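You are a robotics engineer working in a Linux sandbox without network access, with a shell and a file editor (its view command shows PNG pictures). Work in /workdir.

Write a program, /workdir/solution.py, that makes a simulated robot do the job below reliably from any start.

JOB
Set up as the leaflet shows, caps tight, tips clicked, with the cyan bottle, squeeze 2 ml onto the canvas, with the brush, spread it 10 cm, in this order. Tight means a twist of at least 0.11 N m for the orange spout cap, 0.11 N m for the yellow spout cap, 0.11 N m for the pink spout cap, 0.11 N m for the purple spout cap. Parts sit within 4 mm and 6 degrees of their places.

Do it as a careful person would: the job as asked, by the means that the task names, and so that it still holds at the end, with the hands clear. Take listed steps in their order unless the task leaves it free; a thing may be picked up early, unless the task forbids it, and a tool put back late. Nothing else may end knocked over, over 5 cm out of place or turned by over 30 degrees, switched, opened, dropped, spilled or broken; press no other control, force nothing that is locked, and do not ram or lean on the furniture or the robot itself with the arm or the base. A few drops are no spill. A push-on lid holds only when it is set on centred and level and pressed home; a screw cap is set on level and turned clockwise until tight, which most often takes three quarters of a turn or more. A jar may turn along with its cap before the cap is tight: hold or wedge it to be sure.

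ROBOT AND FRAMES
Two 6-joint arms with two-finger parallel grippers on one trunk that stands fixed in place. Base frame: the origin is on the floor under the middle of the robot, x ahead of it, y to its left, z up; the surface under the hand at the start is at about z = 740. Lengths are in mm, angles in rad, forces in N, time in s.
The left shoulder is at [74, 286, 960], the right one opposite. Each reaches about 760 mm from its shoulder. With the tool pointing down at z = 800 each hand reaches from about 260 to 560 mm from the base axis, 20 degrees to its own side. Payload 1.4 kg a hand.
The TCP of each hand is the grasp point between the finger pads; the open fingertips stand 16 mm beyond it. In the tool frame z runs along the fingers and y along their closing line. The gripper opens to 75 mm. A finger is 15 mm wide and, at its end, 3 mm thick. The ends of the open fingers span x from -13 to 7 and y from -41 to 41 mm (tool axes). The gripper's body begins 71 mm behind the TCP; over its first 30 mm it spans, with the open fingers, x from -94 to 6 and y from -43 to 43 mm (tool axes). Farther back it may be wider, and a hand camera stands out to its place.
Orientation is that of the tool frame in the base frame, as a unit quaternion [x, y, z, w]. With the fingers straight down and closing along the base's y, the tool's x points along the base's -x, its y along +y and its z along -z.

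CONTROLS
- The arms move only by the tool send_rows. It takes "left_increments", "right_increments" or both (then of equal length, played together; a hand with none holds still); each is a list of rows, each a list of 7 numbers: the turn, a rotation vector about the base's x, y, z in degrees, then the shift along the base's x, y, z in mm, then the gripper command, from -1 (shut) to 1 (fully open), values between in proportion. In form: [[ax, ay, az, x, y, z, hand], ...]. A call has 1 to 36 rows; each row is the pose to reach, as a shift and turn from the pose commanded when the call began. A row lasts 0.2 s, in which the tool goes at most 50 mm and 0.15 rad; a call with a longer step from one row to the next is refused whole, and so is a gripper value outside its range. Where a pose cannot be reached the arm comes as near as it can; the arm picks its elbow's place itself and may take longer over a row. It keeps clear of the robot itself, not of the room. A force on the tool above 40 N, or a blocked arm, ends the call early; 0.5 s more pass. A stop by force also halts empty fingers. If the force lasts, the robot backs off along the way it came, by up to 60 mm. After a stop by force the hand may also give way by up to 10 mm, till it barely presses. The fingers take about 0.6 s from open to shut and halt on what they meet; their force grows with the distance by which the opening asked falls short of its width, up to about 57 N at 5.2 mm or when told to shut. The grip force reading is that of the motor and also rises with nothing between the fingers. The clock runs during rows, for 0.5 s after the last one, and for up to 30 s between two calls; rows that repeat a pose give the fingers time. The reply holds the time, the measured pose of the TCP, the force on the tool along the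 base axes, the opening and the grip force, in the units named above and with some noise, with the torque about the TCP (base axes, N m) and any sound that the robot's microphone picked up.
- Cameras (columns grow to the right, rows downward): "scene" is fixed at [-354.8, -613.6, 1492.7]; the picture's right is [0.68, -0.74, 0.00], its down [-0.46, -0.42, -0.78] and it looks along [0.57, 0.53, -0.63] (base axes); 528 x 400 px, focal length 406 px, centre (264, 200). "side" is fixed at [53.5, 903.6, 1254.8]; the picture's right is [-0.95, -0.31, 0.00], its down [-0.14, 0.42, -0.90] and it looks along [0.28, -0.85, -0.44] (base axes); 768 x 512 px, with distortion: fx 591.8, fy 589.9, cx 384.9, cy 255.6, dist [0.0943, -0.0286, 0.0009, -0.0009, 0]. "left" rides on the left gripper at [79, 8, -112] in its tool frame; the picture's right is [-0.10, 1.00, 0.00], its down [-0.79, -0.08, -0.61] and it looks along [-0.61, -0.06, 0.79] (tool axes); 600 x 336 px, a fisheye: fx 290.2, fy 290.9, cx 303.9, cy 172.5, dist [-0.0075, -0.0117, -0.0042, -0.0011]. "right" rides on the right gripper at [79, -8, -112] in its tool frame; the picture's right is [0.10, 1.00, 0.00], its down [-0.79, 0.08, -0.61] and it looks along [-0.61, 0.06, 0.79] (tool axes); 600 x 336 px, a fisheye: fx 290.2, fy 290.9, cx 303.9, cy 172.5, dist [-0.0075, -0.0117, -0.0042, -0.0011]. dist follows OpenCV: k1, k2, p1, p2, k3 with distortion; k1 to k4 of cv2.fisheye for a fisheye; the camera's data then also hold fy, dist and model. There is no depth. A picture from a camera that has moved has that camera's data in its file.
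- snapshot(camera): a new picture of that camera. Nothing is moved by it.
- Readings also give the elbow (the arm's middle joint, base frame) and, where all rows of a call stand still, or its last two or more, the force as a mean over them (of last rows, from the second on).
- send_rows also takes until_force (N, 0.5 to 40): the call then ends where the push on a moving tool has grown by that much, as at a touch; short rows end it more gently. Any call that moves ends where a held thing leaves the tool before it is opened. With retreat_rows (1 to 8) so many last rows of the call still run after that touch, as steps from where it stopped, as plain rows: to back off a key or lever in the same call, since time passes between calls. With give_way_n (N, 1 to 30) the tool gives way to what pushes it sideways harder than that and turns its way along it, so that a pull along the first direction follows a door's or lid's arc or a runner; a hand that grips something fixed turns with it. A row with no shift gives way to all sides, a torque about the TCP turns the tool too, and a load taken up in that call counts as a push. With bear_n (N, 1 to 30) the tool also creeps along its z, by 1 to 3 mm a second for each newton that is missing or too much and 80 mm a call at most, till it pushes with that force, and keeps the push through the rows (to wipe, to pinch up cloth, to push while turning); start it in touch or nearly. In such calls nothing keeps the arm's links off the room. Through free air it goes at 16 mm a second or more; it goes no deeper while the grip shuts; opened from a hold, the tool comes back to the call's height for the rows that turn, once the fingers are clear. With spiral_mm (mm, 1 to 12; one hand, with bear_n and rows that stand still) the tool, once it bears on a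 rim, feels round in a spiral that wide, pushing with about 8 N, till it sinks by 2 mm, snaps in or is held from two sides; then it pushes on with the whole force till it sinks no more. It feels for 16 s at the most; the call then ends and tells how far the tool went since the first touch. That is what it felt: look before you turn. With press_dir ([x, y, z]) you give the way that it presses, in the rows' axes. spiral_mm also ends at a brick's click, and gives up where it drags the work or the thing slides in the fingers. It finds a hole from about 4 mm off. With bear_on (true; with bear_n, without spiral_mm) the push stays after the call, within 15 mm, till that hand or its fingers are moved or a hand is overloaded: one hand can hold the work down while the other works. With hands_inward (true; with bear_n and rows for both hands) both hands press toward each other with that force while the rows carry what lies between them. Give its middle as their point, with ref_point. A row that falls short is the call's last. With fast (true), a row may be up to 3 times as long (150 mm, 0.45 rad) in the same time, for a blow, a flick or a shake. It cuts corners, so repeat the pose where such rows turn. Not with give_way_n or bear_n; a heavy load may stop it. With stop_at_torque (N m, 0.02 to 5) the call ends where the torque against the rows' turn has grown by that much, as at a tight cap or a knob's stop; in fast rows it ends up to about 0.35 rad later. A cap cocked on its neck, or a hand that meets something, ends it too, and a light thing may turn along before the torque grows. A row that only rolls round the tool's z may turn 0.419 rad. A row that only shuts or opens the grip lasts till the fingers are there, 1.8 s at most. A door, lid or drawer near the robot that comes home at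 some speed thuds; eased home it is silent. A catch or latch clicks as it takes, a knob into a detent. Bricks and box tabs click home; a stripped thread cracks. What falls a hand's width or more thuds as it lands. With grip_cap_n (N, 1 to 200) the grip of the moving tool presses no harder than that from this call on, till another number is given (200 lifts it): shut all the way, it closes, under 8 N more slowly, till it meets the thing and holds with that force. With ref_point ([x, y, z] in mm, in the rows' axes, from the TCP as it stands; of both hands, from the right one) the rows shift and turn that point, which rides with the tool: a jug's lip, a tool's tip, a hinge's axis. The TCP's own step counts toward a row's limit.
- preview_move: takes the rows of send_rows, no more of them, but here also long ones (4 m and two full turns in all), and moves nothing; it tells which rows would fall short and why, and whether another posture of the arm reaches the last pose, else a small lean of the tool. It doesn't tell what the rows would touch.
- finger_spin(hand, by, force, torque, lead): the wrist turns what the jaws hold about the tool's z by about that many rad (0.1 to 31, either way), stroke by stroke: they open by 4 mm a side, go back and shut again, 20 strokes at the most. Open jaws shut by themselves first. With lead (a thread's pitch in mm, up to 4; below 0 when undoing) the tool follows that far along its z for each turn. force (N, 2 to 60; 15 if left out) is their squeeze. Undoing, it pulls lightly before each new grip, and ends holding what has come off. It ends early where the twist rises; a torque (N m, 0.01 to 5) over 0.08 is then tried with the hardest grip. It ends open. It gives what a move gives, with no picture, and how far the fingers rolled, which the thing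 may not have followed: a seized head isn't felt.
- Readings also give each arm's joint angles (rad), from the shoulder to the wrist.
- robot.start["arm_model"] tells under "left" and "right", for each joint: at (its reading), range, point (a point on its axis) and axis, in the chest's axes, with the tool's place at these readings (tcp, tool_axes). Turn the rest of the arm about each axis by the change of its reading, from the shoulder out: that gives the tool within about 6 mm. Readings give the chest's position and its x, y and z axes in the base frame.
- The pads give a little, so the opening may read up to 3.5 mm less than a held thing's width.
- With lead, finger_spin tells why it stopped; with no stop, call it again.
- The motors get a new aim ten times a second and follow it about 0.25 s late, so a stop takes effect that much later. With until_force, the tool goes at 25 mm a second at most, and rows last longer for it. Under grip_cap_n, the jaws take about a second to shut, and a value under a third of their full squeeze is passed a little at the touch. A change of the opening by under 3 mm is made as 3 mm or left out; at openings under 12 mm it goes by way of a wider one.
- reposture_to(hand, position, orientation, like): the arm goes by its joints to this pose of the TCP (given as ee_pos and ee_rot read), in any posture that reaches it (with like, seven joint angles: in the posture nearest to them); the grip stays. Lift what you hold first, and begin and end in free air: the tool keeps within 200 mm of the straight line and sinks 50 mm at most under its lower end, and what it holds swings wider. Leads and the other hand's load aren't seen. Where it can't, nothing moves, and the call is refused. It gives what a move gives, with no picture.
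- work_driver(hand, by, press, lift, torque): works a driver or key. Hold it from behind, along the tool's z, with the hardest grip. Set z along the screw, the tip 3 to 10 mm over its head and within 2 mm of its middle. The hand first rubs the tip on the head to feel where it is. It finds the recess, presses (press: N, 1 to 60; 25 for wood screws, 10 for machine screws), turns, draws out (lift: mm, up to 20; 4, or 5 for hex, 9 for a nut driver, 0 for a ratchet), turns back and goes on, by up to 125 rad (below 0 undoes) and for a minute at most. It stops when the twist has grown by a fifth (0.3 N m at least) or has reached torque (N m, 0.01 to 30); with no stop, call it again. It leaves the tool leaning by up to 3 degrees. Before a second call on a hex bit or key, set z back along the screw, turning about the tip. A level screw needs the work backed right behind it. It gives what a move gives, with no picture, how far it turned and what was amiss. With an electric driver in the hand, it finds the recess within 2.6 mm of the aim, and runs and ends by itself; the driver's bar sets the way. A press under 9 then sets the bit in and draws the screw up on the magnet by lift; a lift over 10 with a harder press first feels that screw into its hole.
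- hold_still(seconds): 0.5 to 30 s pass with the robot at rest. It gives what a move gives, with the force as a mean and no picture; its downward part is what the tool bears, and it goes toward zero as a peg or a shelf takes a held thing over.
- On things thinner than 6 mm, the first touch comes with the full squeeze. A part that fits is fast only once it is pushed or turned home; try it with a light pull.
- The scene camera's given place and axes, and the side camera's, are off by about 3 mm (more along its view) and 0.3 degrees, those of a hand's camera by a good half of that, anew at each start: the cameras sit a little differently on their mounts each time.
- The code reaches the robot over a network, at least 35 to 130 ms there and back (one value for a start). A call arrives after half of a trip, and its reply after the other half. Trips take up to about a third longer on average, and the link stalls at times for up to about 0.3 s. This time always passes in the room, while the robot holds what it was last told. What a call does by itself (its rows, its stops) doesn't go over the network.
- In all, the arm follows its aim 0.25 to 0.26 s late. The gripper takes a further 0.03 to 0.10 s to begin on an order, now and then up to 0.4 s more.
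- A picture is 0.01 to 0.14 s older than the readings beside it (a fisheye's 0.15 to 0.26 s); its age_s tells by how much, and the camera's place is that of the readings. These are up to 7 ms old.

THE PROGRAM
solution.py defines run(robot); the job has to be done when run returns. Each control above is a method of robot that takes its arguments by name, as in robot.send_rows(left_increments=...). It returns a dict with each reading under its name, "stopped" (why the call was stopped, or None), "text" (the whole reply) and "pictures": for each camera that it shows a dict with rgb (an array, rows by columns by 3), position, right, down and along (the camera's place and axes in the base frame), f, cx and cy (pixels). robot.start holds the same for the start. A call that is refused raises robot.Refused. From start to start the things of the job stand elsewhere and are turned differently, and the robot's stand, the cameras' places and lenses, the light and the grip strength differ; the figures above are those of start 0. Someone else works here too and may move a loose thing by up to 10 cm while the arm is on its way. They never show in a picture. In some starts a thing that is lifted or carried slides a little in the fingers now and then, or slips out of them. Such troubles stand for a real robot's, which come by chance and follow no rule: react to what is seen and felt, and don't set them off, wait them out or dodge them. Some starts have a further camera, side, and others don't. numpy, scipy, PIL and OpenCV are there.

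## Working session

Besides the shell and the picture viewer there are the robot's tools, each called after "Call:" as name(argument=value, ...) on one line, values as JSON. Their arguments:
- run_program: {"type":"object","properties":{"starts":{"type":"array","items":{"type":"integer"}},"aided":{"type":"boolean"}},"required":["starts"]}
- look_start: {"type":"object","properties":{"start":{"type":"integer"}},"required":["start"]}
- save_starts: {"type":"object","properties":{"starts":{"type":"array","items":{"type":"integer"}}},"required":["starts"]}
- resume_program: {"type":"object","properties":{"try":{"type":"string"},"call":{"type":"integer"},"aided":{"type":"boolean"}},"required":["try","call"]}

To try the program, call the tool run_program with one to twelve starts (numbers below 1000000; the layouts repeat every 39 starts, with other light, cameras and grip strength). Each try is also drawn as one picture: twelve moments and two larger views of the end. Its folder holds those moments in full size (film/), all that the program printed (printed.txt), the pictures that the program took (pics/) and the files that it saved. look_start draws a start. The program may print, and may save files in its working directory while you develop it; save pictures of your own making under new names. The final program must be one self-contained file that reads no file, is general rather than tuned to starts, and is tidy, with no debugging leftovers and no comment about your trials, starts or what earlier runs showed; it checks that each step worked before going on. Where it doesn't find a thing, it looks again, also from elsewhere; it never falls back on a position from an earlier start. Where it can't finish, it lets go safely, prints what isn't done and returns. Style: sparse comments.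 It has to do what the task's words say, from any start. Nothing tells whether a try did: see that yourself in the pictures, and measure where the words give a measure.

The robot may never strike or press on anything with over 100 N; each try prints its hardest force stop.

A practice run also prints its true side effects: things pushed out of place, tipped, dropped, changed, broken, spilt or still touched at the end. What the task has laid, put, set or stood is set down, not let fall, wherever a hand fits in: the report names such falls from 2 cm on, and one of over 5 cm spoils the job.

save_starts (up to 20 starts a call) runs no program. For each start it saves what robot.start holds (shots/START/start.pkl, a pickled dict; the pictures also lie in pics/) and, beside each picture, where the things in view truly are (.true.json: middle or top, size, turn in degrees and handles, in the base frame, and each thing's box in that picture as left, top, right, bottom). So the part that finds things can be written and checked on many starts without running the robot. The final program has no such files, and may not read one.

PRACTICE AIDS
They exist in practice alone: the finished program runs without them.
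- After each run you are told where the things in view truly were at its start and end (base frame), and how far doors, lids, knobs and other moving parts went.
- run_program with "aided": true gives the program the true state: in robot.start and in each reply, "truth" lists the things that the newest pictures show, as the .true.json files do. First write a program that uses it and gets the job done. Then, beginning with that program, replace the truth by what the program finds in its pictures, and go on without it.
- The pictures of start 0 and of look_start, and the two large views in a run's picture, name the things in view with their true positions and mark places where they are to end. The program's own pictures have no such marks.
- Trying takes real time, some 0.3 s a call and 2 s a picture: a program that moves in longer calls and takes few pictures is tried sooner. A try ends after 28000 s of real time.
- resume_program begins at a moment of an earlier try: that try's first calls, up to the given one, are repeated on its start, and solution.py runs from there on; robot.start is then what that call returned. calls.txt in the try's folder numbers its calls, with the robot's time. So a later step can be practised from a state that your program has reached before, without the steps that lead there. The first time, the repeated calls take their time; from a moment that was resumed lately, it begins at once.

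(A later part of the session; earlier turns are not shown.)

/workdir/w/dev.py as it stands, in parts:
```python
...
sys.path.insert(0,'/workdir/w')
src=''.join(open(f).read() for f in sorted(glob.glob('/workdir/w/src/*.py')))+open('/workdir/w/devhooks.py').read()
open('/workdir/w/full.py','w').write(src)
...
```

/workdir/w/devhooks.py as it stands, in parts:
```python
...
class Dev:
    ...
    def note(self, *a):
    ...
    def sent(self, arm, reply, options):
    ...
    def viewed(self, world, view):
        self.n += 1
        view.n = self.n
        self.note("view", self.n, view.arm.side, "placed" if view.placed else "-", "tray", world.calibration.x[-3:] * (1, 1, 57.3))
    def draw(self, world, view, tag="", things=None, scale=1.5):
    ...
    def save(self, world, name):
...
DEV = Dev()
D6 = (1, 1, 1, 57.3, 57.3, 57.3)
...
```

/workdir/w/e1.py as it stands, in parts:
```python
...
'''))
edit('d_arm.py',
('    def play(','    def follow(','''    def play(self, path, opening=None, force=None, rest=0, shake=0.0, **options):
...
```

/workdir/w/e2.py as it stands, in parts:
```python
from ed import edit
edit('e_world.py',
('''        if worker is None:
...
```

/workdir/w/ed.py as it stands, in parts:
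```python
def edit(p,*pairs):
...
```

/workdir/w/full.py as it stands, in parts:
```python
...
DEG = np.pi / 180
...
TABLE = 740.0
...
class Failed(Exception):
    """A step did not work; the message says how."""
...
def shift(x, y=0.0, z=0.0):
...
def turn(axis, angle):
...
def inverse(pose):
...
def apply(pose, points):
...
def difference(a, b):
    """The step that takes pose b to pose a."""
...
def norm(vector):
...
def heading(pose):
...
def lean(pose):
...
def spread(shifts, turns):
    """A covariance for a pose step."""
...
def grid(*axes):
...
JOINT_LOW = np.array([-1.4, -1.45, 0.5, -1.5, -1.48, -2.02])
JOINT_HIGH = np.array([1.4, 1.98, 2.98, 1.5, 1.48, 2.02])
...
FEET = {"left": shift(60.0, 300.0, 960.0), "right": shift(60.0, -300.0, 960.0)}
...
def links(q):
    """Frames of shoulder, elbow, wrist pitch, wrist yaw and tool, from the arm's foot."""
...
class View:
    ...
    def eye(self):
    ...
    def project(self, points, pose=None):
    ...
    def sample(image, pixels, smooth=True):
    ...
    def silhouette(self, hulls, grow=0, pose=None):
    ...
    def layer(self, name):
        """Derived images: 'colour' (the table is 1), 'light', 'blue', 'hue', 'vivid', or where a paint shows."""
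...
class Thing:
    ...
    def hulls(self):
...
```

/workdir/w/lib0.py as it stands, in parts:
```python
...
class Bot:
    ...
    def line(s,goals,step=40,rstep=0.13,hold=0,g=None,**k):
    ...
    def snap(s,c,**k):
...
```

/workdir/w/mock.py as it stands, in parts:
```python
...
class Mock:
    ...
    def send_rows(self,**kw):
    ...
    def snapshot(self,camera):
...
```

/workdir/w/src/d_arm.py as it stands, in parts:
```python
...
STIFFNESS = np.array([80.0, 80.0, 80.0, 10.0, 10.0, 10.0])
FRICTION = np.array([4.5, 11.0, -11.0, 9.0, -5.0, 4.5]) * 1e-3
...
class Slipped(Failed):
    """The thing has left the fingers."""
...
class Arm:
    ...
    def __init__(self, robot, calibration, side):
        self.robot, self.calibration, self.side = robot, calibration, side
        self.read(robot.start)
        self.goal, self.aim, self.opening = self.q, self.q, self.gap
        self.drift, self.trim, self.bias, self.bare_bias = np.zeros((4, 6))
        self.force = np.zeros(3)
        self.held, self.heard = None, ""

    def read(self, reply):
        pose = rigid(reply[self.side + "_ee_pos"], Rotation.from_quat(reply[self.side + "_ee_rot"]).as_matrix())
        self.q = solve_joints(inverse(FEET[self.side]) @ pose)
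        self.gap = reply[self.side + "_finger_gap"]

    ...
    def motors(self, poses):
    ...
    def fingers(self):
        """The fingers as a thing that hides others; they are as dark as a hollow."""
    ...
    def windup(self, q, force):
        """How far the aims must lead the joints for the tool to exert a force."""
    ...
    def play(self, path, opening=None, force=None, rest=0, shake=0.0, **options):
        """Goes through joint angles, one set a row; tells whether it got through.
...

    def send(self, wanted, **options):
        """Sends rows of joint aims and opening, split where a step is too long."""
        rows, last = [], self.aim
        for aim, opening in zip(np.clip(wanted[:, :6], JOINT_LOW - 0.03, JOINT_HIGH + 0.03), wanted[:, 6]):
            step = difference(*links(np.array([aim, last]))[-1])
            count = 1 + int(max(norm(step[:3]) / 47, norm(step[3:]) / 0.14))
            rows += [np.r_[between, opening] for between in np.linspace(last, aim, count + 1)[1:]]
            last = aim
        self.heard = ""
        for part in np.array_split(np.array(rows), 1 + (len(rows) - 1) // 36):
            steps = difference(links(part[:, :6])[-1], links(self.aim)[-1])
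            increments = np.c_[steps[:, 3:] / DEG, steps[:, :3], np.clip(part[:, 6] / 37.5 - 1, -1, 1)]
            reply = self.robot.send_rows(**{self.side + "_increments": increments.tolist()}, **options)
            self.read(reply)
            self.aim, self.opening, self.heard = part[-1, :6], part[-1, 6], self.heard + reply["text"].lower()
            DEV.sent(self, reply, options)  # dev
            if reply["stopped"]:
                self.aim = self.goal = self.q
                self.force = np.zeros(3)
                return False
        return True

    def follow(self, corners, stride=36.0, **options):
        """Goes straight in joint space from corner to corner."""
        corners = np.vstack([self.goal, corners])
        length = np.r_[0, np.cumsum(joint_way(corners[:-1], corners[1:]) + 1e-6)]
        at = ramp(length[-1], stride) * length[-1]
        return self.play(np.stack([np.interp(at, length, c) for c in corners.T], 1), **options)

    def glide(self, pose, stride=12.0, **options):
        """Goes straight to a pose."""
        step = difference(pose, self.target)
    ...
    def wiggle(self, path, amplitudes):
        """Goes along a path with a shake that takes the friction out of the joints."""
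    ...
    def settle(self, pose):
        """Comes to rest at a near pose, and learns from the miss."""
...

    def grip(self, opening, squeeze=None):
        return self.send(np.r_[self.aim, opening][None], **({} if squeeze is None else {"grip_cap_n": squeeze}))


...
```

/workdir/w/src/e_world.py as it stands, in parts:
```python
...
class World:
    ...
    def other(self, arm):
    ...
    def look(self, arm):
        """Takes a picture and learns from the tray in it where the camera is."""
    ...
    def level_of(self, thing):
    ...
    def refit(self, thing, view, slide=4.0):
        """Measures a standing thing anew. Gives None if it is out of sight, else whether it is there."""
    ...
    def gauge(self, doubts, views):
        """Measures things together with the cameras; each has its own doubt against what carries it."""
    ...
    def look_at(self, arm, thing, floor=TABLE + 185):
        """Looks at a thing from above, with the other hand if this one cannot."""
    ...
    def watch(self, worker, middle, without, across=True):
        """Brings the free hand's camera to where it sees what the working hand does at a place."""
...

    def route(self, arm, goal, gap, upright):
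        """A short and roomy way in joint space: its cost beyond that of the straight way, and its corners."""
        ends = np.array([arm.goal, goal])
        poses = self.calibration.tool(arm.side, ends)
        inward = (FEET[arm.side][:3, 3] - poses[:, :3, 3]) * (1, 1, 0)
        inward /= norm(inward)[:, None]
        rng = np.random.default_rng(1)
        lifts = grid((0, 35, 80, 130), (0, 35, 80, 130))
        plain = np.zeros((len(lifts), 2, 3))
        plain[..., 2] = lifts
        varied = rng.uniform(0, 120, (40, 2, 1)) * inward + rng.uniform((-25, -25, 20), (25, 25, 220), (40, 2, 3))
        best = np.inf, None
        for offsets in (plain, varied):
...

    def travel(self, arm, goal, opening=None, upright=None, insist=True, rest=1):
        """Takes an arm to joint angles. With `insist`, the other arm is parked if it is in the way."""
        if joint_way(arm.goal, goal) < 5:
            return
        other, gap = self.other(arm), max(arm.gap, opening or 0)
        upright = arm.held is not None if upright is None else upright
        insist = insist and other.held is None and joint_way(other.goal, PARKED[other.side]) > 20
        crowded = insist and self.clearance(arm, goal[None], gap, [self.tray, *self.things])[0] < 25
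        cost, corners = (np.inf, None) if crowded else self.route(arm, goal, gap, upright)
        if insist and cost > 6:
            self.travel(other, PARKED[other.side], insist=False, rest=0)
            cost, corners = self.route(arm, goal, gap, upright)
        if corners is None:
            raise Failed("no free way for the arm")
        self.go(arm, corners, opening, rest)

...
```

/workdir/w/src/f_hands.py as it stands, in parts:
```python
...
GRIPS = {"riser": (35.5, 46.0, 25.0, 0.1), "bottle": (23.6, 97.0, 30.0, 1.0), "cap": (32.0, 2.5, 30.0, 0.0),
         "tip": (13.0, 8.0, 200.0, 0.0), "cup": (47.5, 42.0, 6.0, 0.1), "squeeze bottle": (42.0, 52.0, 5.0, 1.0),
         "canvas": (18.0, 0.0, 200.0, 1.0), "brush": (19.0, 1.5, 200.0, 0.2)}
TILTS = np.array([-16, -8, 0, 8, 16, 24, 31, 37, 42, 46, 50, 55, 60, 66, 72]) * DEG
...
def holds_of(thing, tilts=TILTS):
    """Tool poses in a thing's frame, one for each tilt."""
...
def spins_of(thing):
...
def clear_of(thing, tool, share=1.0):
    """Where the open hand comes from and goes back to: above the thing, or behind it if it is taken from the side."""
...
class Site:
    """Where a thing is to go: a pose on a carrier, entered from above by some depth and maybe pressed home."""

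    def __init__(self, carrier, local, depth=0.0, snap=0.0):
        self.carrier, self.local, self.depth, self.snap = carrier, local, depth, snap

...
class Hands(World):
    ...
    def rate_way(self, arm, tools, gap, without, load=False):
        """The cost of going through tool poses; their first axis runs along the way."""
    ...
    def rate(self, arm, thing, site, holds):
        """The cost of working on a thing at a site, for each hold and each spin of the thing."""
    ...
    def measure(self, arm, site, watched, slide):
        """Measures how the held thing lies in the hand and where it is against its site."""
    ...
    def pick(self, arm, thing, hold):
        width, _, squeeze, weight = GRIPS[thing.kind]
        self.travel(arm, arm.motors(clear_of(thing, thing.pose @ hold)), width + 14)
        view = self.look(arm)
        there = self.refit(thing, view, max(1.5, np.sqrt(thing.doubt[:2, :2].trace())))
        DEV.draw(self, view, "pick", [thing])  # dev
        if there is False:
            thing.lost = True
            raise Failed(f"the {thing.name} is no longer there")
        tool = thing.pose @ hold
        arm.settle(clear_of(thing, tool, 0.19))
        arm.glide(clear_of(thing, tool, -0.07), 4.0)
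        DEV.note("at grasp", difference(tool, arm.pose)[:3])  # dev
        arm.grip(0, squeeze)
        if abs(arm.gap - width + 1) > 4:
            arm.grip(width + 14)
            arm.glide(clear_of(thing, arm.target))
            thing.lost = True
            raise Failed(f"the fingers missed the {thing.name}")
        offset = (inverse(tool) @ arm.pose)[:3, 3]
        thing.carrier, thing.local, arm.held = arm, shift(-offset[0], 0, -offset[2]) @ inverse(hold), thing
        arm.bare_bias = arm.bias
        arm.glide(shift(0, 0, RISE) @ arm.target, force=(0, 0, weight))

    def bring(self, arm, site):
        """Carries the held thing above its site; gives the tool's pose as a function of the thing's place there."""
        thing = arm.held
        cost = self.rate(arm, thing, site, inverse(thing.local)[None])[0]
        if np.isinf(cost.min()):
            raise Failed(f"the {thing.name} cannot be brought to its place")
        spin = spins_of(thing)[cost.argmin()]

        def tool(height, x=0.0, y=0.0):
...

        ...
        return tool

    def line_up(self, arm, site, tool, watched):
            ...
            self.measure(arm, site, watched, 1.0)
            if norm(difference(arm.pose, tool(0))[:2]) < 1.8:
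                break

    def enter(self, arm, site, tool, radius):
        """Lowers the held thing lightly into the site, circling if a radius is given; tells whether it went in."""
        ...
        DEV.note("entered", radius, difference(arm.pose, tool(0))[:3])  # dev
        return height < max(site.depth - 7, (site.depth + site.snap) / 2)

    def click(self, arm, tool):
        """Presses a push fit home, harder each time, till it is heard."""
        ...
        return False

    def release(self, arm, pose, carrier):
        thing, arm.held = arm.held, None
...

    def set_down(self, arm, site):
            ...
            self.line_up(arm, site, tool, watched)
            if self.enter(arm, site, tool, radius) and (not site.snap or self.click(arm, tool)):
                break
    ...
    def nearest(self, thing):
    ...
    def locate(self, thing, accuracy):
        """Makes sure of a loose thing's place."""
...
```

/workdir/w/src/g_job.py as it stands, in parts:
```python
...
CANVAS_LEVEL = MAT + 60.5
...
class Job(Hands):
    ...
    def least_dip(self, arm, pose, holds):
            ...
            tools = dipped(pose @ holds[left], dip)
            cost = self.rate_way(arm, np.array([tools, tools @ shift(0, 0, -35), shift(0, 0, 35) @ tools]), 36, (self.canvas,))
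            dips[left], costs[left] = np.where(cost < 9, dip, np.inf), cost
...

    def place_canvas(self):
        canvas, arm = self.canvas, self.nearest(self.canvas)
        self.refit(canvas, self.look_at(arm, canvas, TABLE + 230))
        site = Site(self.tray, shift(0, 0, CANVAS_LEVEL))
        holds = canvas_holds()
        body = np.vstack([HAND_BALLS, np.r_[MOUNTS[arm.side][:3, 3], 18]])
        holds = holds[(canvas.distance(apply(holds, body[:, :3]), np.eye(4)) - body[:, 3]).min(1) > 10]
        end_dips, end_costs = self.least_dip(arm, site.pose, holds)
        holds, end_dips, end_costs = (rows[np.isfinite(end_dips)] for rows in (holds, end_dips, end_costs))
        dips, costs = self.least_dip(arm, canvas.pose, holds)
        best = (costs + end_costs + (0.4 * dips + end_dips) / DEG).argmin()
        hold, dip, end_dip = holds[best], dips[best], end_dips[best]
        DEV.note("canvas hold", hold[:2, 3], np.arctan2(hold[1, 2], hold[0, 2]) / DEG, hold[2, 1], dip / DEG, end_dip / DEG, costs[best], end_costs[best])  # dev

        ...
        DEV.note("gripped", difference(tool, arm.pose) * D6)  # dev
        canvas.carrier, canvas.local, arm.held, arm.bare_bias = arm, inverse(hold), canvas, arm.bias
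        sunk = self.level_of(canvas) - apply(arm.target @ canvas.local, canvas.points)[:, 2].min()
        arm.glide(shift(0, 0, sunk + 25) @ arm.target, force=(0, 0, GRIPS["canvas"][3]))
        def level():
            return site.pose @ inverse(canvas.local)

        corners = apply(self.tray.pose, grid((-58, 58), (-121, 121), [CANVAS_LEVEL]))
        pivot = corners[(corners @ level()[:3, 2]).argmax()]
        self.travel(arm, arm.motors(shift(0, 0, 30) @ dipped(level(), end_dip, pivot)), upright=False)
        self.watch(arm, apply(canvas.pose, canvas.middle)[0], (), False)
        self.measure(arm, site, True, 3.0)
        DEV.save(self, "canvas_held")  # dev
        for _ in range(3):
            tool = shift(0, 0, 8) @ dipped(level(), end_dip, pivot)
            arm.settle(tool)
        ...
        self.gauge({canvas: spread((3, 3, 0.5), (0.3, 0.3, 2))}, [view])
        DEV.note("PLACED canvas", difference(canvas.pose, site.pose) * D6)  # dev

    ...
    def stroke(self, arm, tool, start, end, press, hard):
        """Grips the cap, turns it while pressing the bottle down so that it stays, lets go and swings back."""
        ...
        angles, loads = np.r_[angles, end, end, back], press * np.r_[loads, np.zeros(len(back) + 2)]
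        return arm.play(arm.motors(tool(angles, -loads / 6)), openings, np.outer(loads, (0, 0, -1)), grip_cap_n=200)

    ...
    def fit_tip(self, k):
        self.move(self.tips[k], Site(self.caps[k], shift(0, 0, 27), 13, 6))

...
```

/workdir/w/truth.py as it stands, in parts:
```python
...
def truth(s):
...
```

```bash
cd /workdir/w; cp -r src src_old2; python - <<'E'
from ed import edit
edit('d_arm.py',
('''    def send(self, wanted, **options):''','''    def follow(self''',
'''    def send(self, wanted, **options):
        """Sends rows of joint aims and opening, split where a step is too long."""
        rows, last = [], self.aim
        for aim, opening in zip(np.clip(wanted[:, :6], JOINT_LOW - 0.03, JOINT_HIGH + 0.03), wanted[:, 6]):
            step = difference(*links(np.array([aim, last]))[-1])
            count = 1 + int(max(norm(step[:3]) / 47, norm(step[3:]) / 0.14))
            rows += [np.r_[between, opening] for between in np.linspace(last, aim, count + 1)[1:]]
            last = aim
        self.heard = ""
        through = all(self.call(part, **options) for part in np.array_split(np.array(rows), 1 + (len(rows) - 1) // 36))
        if not through:
            # A stop resets the robot's aim; the arm shows the new one once it is shaken to rest.
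            self.goal, self.aim, self.force = self.q, self.q + self.bias, np.zeros(3)
            shake = np.outer(np.r_[np.linspace(2.3, 0.5, 8) * (-1) ** np.arange(8), 0], FRICTION)
            self.call(np.c_[self.aim + shake, np.full(len(shake), 0 if self.held else self.gap + 4)])
            self.goal, self.aim = self.q, self.q + self.bias
        if self.held and self.gap < 0.6 * self.held_gap:
            raise Slipped(f"the {self.held.name} slipped from the fingers")
        return through

    def call(self, rows, **options):
        steps = difference(links(rows[:, :6])[-1], links(self.aim)[-1])
        increments = np.c_[steps[:, 3:] / DEG, steps[:, :3], np.clip(rows[:, 6] / 37.5 - 1, -1, 1)]
        reply = self.robot.send_rows(**{self.side + "_increments": increments.tolist()}, **options)
        self.read(reply)
        self.aim, self.opening = rows[-1, :6], rows[-1, 6]
        self.heard += " ".join(line for line in reply["text"].splitlines() if line.startswith("heard"))
        DEV.sent(self, reply, options)  # dev
        return not reply["stopped"]

'''),
('''        self.held, self.heard = None, ""''','''        self.held, self.held_gap, self.heard = None, 0.0, ""'''),
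('''        self.gap = reply[self.side + "_finger_gap"]''','''        self.gap, self.squeeze = reply[self.side + "_finger_gap"], reply[self.side + "_grip_force"]'''),
('''    def grip(self, opening, squeeze=None):''','''    def take(self, thing, local):
        thing.carrier, thing.local = self, local
        self.held, self.held_gap, self.bare_bias = thing, self.gap, self.bias

    def grip(self, opening, squeeze=None):'''))
edit('e_world.py',
('def route(self, arm, goal, gap, upright):','def route(self, arm, goal, gap):'),
('''        inward = (FEET''','''        upright = arm.held is not None and lean(poses @ arm.held.local).max() < 8 * DEG
        inward = (FEET'''),
('opening=None, upright=None, insist','opening=None, insist'),
('''        upright = arm.held is not None if upright is None else upright\n''',''),
('gap, upright)','gap)'))
edit('f_hands.py',
('"squeeze bottle": (42.0, 52.0, 5.0, 1.0)','"squeeze bottle": (45.0, 52.0, 2.0, 1.0)'),
('"brush": (19.0,','"brush": (17.5,'),
('''    def __init__(self, carrier, local, depth=0.0, snap=0.0):
        self.carrier, self.local, self.depth, self.snap = carrier, local, depth, snap''',
'''    def __init__(self, carrier, local, depth=0.0, snap=False, keyed=False):
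        self.carrier, self.local, self.depth, self.snap, self.keyed = carrier, local, depth, snap, keyed'''),
('''        thing.carrier, thing.local, arm.held = arm, shift(-offset[0], 0, -offset[2]) @ inverse(hold), thing
        arm.bare_bias = arm.bias
''','''        arm.take(thing, shift(-offset[0], 0, -offset[2]) @ inverse(hold))
'''),
('''inverse(thing.local)[None])[0]
''','''inverse(thing.local)[None])[0, :1 if site.keyed else None]
'''),
('''[:2]) < 1.8:''','''[:2]) < (1.3 if site.snap else 1.8):'''),
('''        return height < max(site.depth - 7, (site.depth + site.snap) / 2)''','''        return height < max(site.depth - 7, site.depth / 2)'''),
('''    def click(self''','''    def release(self''','''    def click(self, arm, site, tool):
        """Slips a push fit on and presses it home; tells whether it was heard to snap."""
        arm.wiggle(arm.motors(tool(np.linspace(site.depth + 5, site.depth - 4, 10))), np.linspace(1.4, 0.6, 10))
        DEV.note("slipped on", difference(arm.pose, tool(0)) * D6)  # dev
        DEV.both(self, arm, "slipped on")  # dev
        start = site.depth - 4
        for press in 13, 19:
            loads = press * np.r_[np.linspace(0, 1, 8)[1:], 1, np.linspace(1, 0, 6)[1:]]
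            heights = start * np.interp(np.arange(len(loads)), (0, 6), (0.9, 0)) - loads / 8
            arm.play(arm.motors(tool(heights)), force=np.outer(loads, (0, 0, -1)), rest=1)
            start = difference(arm.pose, tool(0))[2]
            DEV.note("pressed", press, difference(arm.pose, tool(0)) * D6)  # dev
            DEV.both(self, arm, "pressed")  # dev
            if "snap" in arm.heard or start > site.depth - 2.5:
                break
        return "snap" in arm.heard

'''),
('''if self.enter(arm, site, tool, radius) and (not site.snap or self.click(arm, tool)):''','''if self.click(arm, site, tool) if site.snap else self.enter(arm, site, tool, radius):'''))
edit('g_job.py',
('tools @ shift(0, 0, -35), shift','clear_of(self.canvas, tools), shift'),
('''    def place_canvas(self):
        canvas, arm = self.canvas, self.nearest(self.canvas)
        self.refit(canvas, self.look_at(arm, canvas, TABLE + 230))
        site = Site(self.tray, shift(0, 0, CANVAS_LEVEL))
''','''    def place_canvas(self):
        canvas, arm, allowance = self.canvas, self.arms[0], np.zeros(2)
        self.refit(canvas, self.look_at(arm, canvas, TABLE + 230))
        for _ in range(4):
            self.lay_canvas(arm, Site(self.tray, shift(*allowance, CANVAS_LEVEL)))
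            if norm(canvas.local[:2, 3]) < 2.6 and abs(heading(canvas.local)) < 2 * DEG:
                return
            allowance = np.clip(allowance - 0.7 * canvas.local[:2, 3], -6, 6)
        raise Failed("the canvas does not lie in its place")

    def lay_canvas(self, arm, site):
        canvas = self.canvas
'''),
('''        canvas.carrier, canvas.local, arm.held, arm.bare_bias = arm, inverse(hold), canvas, arm.bias
        sunk = self.level_of(canvas) - apply''','''        rest = canvas.pose[2, 3]
        arm.take(canvas, inverse(hold))
        sunk = rest - apply'''),
('''            return site.pose @ inverse(canvas.local)
''','''            """A canvas that is let down from a slant slides a little away from the hand."""
            tool = site.pose @ inverse(canvas.local)
            return shift(*tool[:2, 2] * -9 * end_dip) @ tool
'''),
(', upright=False)',')'),
('''        DEV.save(self, "canvas_held")  # dev\n''',''),
('''        DEV.note("PLACED canvas", difference(canvas.pose, site.pose) * D6)  # dev''','''        canvas.local = shift(*canvas.local[:2, 3], CANVAS_LEVEL) @ turn("z", heading(canvas.local))
        DEV.note("PLACED canvas", difference(canvas.local, shift(0, 0, CANVAS_LEVEL)) * D6)  # dev'''),
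('''        return arm.play(arm.motors(tool(angles, -loads / 6)), openings, np.outer(loads, (0, 0, -1)), grip_cap_n=200)''',
'''        if not arm.play(arm.motors(tool(angles, -loads / 6)), openings, np.outer(loads, (0, 0, -1)), grip_cap_n=200):
            arm.grip(45)
            arm.glide(tool(start, 1), 24.0)
            arm.settle(tool(start, 1))'''),
('''        for _ in range(3):
            self.stroke(arm, tool, middle + half, middle - half, 24, True)''','''        DEV.torque(self, arm, tool, middle + half, middle - half)  # dev
        give = norm(difference(*links(arm.goal + np.array([arm.windup(arm.goal, np.array([0, 0, -1.0])), np.zeros(6)]))[-1])[:3])
        DEV.note("give", give)  # dev
        for _ in range(3):
            self.stroke(arm, tool, middle + half, middle - half, min(24, 195 / give), True)'''),
('shift(0, 0, 27), 13, 6))','shift(0, 0, 29.5), 10.5, snap=True))'))
E
cat > src/h_paint.py <<'E'


# ---------------------------------------------------------------- painting

NOZZLE, BRISTLES = shift(0, 0, -158), shift(-122, 0, -2)
CANVAS_TOP = CANVAS_LEVEL + 17.6
DOSE, STROKE = 2.4, 140.0
CELL = 0.5


def paint_patch(view, surface, halves, place, hiders):
    """The cells of a level surface that the patch of cyan paint nearest to a place on it covers."""
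    xs, ys = (np.arange(-half, half, CELL) for half in halves)
    cells = grid(xs, ys, [1.0]).reshape(len(xs), len(ys), 3)
    pixels = view.project(apply(surface, cells))
    shown = view.sample(view.clear * (1 - view.silhouette([hull for thing in hiders for hull in thing.hulls()], 3)), pixels, False) > 0
    labels, count = ndimage.label(ndimage.binary_opening((view.sample(view.layer("teal"), pixels) > 0.5) & shown, iterations=3))
    if count == 0:
        return np.zeros((0, 3))
    nearness = np.exp(-(norm(cells[..., :2] - place[:2]) / 25) ** 2)
    patch = labels == 1 + ndimage.sum(nearness, labels, np.arange(count) + 1).argmax()
    around = ndimage.binary_dilation(patch, iterations=8) & shown
    red = view.sample(view.layer("colour")[..., 0].copy(), pixels)
    edge = (np.median(red[patch]) + np.median(red[ndimage.binary_dilation(around, iterations=4) & ~around])) / 2
    patch = ndimage.binary_fill_holes(around & (red < edge) | ndimage.binary_erosion(patch, iterations=3))
    DEV.patch(view, pixels, patch)  # dev
    return cells[patch]


def volume_of(cells):
    """A blob of this paint grows thicker as it grows wider."""
    return 7.3e-4 * (len(cells) * CELL ** 2) ** 1.25


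class Painter(Job):
    def plan_squeeze(self, place):
        """The best way to hold the cyan bottle's nozzle over a place: (cost, arm, hold, the bottle's pose there)."""
        azimuth, dip, spin = grid(np.arange(0, 360, 15), (30, 40, 50, 60), np.arange(0, 360, 15)).T * DEG
        poses = shift(*place + (0, 0, 32)) @ turn("z", azimuth) @ turn("y", np.pi / 2 + dip) @ turn("z", spin) @ NOZZLE
        arm, holds, best = self.nearest(self.cyan), holds_of(self.cyan, TILTS[TILTS > 44 * DEG]), (np.inf,)
        for hold, costs in zip(holds, self.rate(arm, self.cyan, Site(None, self.cyan.pose), holds)):
            there = self.rate_way(arm, (poses @ hold)[None], 45, (self.cyan,)) + 8 * (np.pi / 2 - dip) ** 2
            if costs.min() + there.min() < best[0]:
                spin = spins_of(self.cyan)[costs.argmin()]
                best = costs.min() + there.min(), arm, spin @ hold, poses[there.argmin()] @ inverse(spin), dip[there.argmin()] / DEG
        return best

    def plan_stroke(self, start, end):
        """The best way to drag the bristles from start to end: (cost, arm, hold, the brush's slant)."""
        azimuth, pitch = grid(np.arange(0, 360, 12), (22, 30, 40)).T * DEG
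        slants = turn("z", azimuth) @ turn("y", pitch) @ BRISTLES
        trailing = np.c_[np.cos(azimuth), np.sin(azimuth)] @ (start - end)[:2] / norm(start - end)
        way = shift(*np.array([start, (start + end) / 2, end, start + (0, 0, 30), end + (0, 0, 30)]).T)[:, None] @ slants
        holds = holds_of(self.brush, TILTS[:-3])
        holds, best = np.vstack([holds, turn("z", np.pi) @ holds]), (np.inf,)
        for arm in self.arms:
            for hold, cost in zip(holds, self.rate(arm, self.brush, Site(None, self.brush.pose), holds)[:, 0]):
                if cost < best[0]:
                    there = self.rate_way(arm, way @ hold, 18, (self.brush,)) + (np.pi - lean(slants @ hold)) ** 2
                    there += np.where(trailing > -0.1, 3 * (1 - trailing) ** 2, np.inf) + 6 * (pitch - 35 * DEG) ** 2
                    if cost + there.min() < best[0]:
                        best = cost + there.min(), arm, hold, slants[there.argmin()]
        return best

    def plan_painting(self):
        """Where on the canvas the paint is to go, and where the stroke is to end."""
        options = []
        for side in 1, -1:
            ends = np.array([(-15, side * 65, 17.6), (-15, side * (65 - STROKE), 17.6)])
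            start, end = apply(self.canvas.pose, ends)
            a, b = self.plan_squeeze(start), self.plan_stroke(start, end)
            DEV.note("painting", side, a[0], a[-1], b[0], *([b[1].side, 180 - lean(b[2]) / DEG, heading(b[3]) / DEG, lean(b[3]) / DEG, 180 - lean(b[3] @ b[2]) / DEG] if len(b) > 1 else []))  # dev
            options.append((a[0] + b[0], ends))
        return min(options, key=lambda option: option[0])[1]

    def dose(self, arm, surface, halves, spot):
        """Squeezes in short pulses till the blob is big enough; gives its cells."""
        squeeze, volume = 8.0, 0.0
        for _ in range(16):
            arm.grip(0, squeeze)
            arm.send(np.tile(np.r_[arm.aim, 0], (4, 1)), grip_cap_n=GRIPS["squeeze bottle"][2])
            cells = paint_patch(self.look(self.other(arm)), surface, halves, spot, [self.cyan, arm.fingers()])
            gain, volume = volume_of(cells) - volume, volume_of(cells)
            DEV.note("DOSE", squeeze, "area", len(cells) * CELL ** 2, "volume", volume, cells.mean(0) if len(cells) else "")  # dev
            if volume > DOSE - 0.15:
                return cells
            squeeze += 1.0 * (gain < 0.15)
        raise Failed("too little paint came out")

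    def squeeze_paint(self):
        self.locate(self.cyan, 2.0)
        self.spot, self.stroke_end = self.plan_painting()
        place = apply(self.canvas.pose, self.spot)[0]
        _, arm, hold, pose, _ = self.plan_squeeze(place)
        self.pick(arm, self.cyan, hold)
        home = Site(None, self.cyan.former, keyed=True)
        self.travel(arm, arm.motors(pose @ inverse(self.cyan.local)))
        self.watch(arm, place, (self.canvas,), False)
        DEV.draw(self, self.look(self.other(arm)), "before", [self.cyan])  # dev
        cells = self.dose(arm, self.canvas.pose @ shift(0, 0, 17.6), (60, 123), self.spot)
        self.spot = np.r_[cells.mean(0)[:2], 17.6]
        self.set_down(arm, home)

    def spread_paint(self):
        brush = self.brush
        self.locate(brush, 2.0)
        way = (self.stroke_end - self.spot) * (0, 1, 0)
        way /= norm(way)
        start, end = apply(self.canvas.pose, [self.spot - 18 * way, self.spot + STROKE * way])
        _, arm, hold, slant = self.plan_stroke(start, end)
        self.pick(arm, brush, hold)
        home = Site(None, brush.former, keyed=True)

        def tool(share, height):
            return shift(0, 0, height) @ shift(*(start + np.multiply.outer(share, end - start)).T) @ slant @ inverse(brush.local)

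        self.travel(arm, arm.motors(tool(0, 30)))
        self.watch(arm, apply(self.canvas.pose, (0, 0, 18))[0], (self.canvas,), False)
        for depth in 2, 5:
            self.measure(arm, Site(None, np.eye(4)), True, 2.0)
            arm.settle(tool(0, 10))
            shares = np.r_[np.zeros(4), np.linspace(0, 1, 25)]
            arm.wiggle(arm.motors(tool(shares, np.interp(np.arange(29), (0, 3), (7, -depth)))), np.full(29, 1.0))
            DEV.both(self, arm, "stroked", [brush])  # dev
            arm.glide(tool(1, 30))
            self.travel(arm, arm.motors(tool(0, 30)))
            view = self.look(self.other(arm))
            cells = paint_patch(view, self.canvas.pose @ shift(0, 0, 17.6), (60, 123), self.spot, [brush, arm.fingers()])
            self.gauge({self.canvas: spread((3, 3, 0.1), (0.1, 0.1, 2))}, [view])
            DEV.note("SMEAR", ((cells - self.spot) @ way).max() if len(cells) else 0, "canvas", self.canvas.local[:2, 3])  # dev
        self.set_down(arm, home)
E
python - <<'E'
from ed import edit
edit('f_hands.py',('''        offset = (inverse(tool) @ arm.pose)[:3, 3]
''','''        offset, thing.former = (inverse(tool) @ arm.pose)[:3, 3], thing.pose
'''))
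s=open('/workdir/w/devhooks.py').read()
s+='''

def dev_both(world, arm, tag, things=None):
    things = things or [arm.held]
    for a in (world.other(arm), arm):
        p = world.robot.snapshot(camera=a.side)["pictures"][a.side]
        DEV.n += 1
        im = Image.fromarray(np.asarray(p["rgb"])[..., :3]).resize((900, 504), Image.BICUBIC).rotate(180)
        ImageDraw.Draw(im).text((5, 20), f"{DEV.n} {tag}", fill=(255, 255, 0)); os.makedirs("v", exist_ok=True); im.save(f"v/{DEV.n:03d}.jpg", quality=90)
DEV.both = dev_both
def dev_patch(view, pixels, patch):
    im = view.sample(np.ascontiguousarray(view.rgb), pixels).copy()
    marked = im.copy(); marked[patch & ~ndimage.binary_erosion(patch)] = (255, 255, 0)
    os.makedirs("v", exist_ok=True)
    Image.fromarray(np.vstack([marked[::-1, ::-1]])).save(f"v/p{view.n:03d}.png"); DEV.draw(DEV.world, view, "paint", [DEV.world.cyan])
DEV.patch = dev_patch
def dev_torque(world, arm, tool, start, end):
    if np.pi - lean(tool(start)) > 0.3: return
    for press in (0, 8, 16, 24):
        arm.grip(0, 200)
        angles, loads = np.r_[start, start, start, np.linspace(start, end, 9)], press * np.r_[0.3, 0.7, np.ones(10)]
        arm.play(arm.motors(tool(angles, -loads / 6)), 0, np.outer(loads, (0, 0, -1)))
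        DEV.note("TORQUE", press, (arm.aim - arm.q - arm.bias - arm.windup(arm.goal, arm.force)) * STIFFNESS)
        DEV.truth(world, world.caps[0])
        arm.play(arm.motors(tool(np.full(4, end))), 0, np.zeros(3))
        arm.play(arm.motors(tool(np.r_[end, np.linspace(end, start, 8)])), 45)
DEV.torque = dev_torque
'''
s=s.replace("        self.n += 1\n        view.n = self.n","        self.n += 1\n        view.n, self.world = self.n, world")
open('/workdir/w/devhooks.py','w').write(s)
E
cat t18.py | head -30
```

```text
from dev import *
DEV.note=lambda *a:None
def scene(tx,ty,stage=9):
    w=thaw('/workdir/runs/008_start1/state_survey.pkl'); w.__class__=Hands
    w.calibration=cal=Calibration(); cal.x[-3:]=tx,ty,0
    for arm in w.arms: arm.calibration=cal; arm.trim=np.zeros(6); arm.drift=np.zeros(6)
    w.tray.put(cal.tray())
    for t in w.things: t.local=None; t.lost=True
    w.canvas.put(shift(tx+81.6,ty+335.1,790)); w.canvas.lost=False
    w.furnish()
    for t,(fx,fy) in zip(w.risers,FRAMES): t.put(w.tray.pose@shift(fx,fy,MAT),w.tray); t.lost=False
    w.canvas.put(w.tray.pose@shift(0,0,MAT+60),w.tray)
    for b,c,t,(x,y) in zip(w.bottles,w.caps,w.tips,HOLES):
        b.put(w.tray.pose@shift(x,y,MAT),w.tray); c.put(b.pose@shift(0,0,97.3),b); b.lost=c.lost=False
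    return w
if __name__=='__main__':
  for tx,ty in ((378,0),(378,100),(428,-50),(428,150),(478,50),(528,-50),(528,0),(528,50),(528,100)):
    w=scene(tx,ty); out=[]
    for k in range(4):
        s=''
        for arm in w.arms:
            c=w.rate(arm,w.caps[k],Site(w.bottles[k],shift(0,0,97.3),-RISE+5),holds_of(w.caps[k]))
            n=np.isfinite(c).sum(1); i=n.argmax(); lo=np.flatnonzero(n)
            s+=f' {arm.side[0]}:{TILTS[i]/DEG:.0f}°x{n[i]*10}({TILTS[lo[0]]/DEG:.0f})' if n.any() else ''
        t=min((w.rate(a,w.tips[k],Site(w.caps[k],shift(0,0,27),13),holds_of(w.tips[k])).min(),a.side[0]) for a in w.arms)
        out.append(s+f' tip {t[0]:.1f}{t[1]}')
    c=[(w.rate(a,w.cup,Site(w.tray,shift(*HOLES[4],MAT),23.6),holds_of(w.cup)).min(1)) for a in w.arms]
    print(tx,ty,'|'.join(out),'cup',[(round(x.min(),1),round(TILTS[x.argmin()]/DEG)) for x in c])
```

```bash
cd /workdir; ls; ls w w/src; wc -l w/src/*; ls runs | tail -20
```

```text
pics
runs
shots
solution.py
start0
w
w:
a.png
b.png
ba.py
ba_P.npy
build.py
c.png
colors.py
crop.py
d.png
dev.py
devhooks.py
dump.py
dumpv.py
e.png
e1.py
e2.py
ed.py
errfit.py
errs.py
exp1.py
exp2.py
exp3.py
fit1.pkl
full.py
geo.py
kin.py
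lag.pkl
lib0.py
mock.py
mont.py
src
src_old1
src_old2
startviews.pkl
t1.py
t10.py
t11.py
t12.py
t13.py
t14.py
t15.py
t16.py
t17.py
t18.py
t19.py
t2.py
t20.py
t21.py
t22.py
t23.py
t24.py
t25.py
t3.py
t4.py
t5.py
t6.py
t7.py
t8.py
t9.py
trayfit.py
truth.py
v005.pkl
x1.py
x2.py
x3.py
x4.py
x5.py
x6.py
x7.py
xc.py
y1.py
y2.py

w/src:
a_base.py
b_view.py
c_things.py
d_arm.py
e_world.py
f_hands.py
g_job.py
h_paint.py
  250 w/src/a_base.py
  253 w/src/b_view.py
  274 w/src/c_things.py
  166 w/src/d_arm.py
  354 w/src/e_world.py
  258 w/src/f_hands.py
  192 w/src/g_job.py
  131 w/src/h_paint.py
 1878 total
013_start2
014_start1
015_start1
016_start1
017_start1
018_start1
019_start1
020_start1
021_start0
021_start1
021_start2
021_start27
021_start5
021_start6
022_start0
022_start1
022_start15
022_start27
022_start35
022_start6
```

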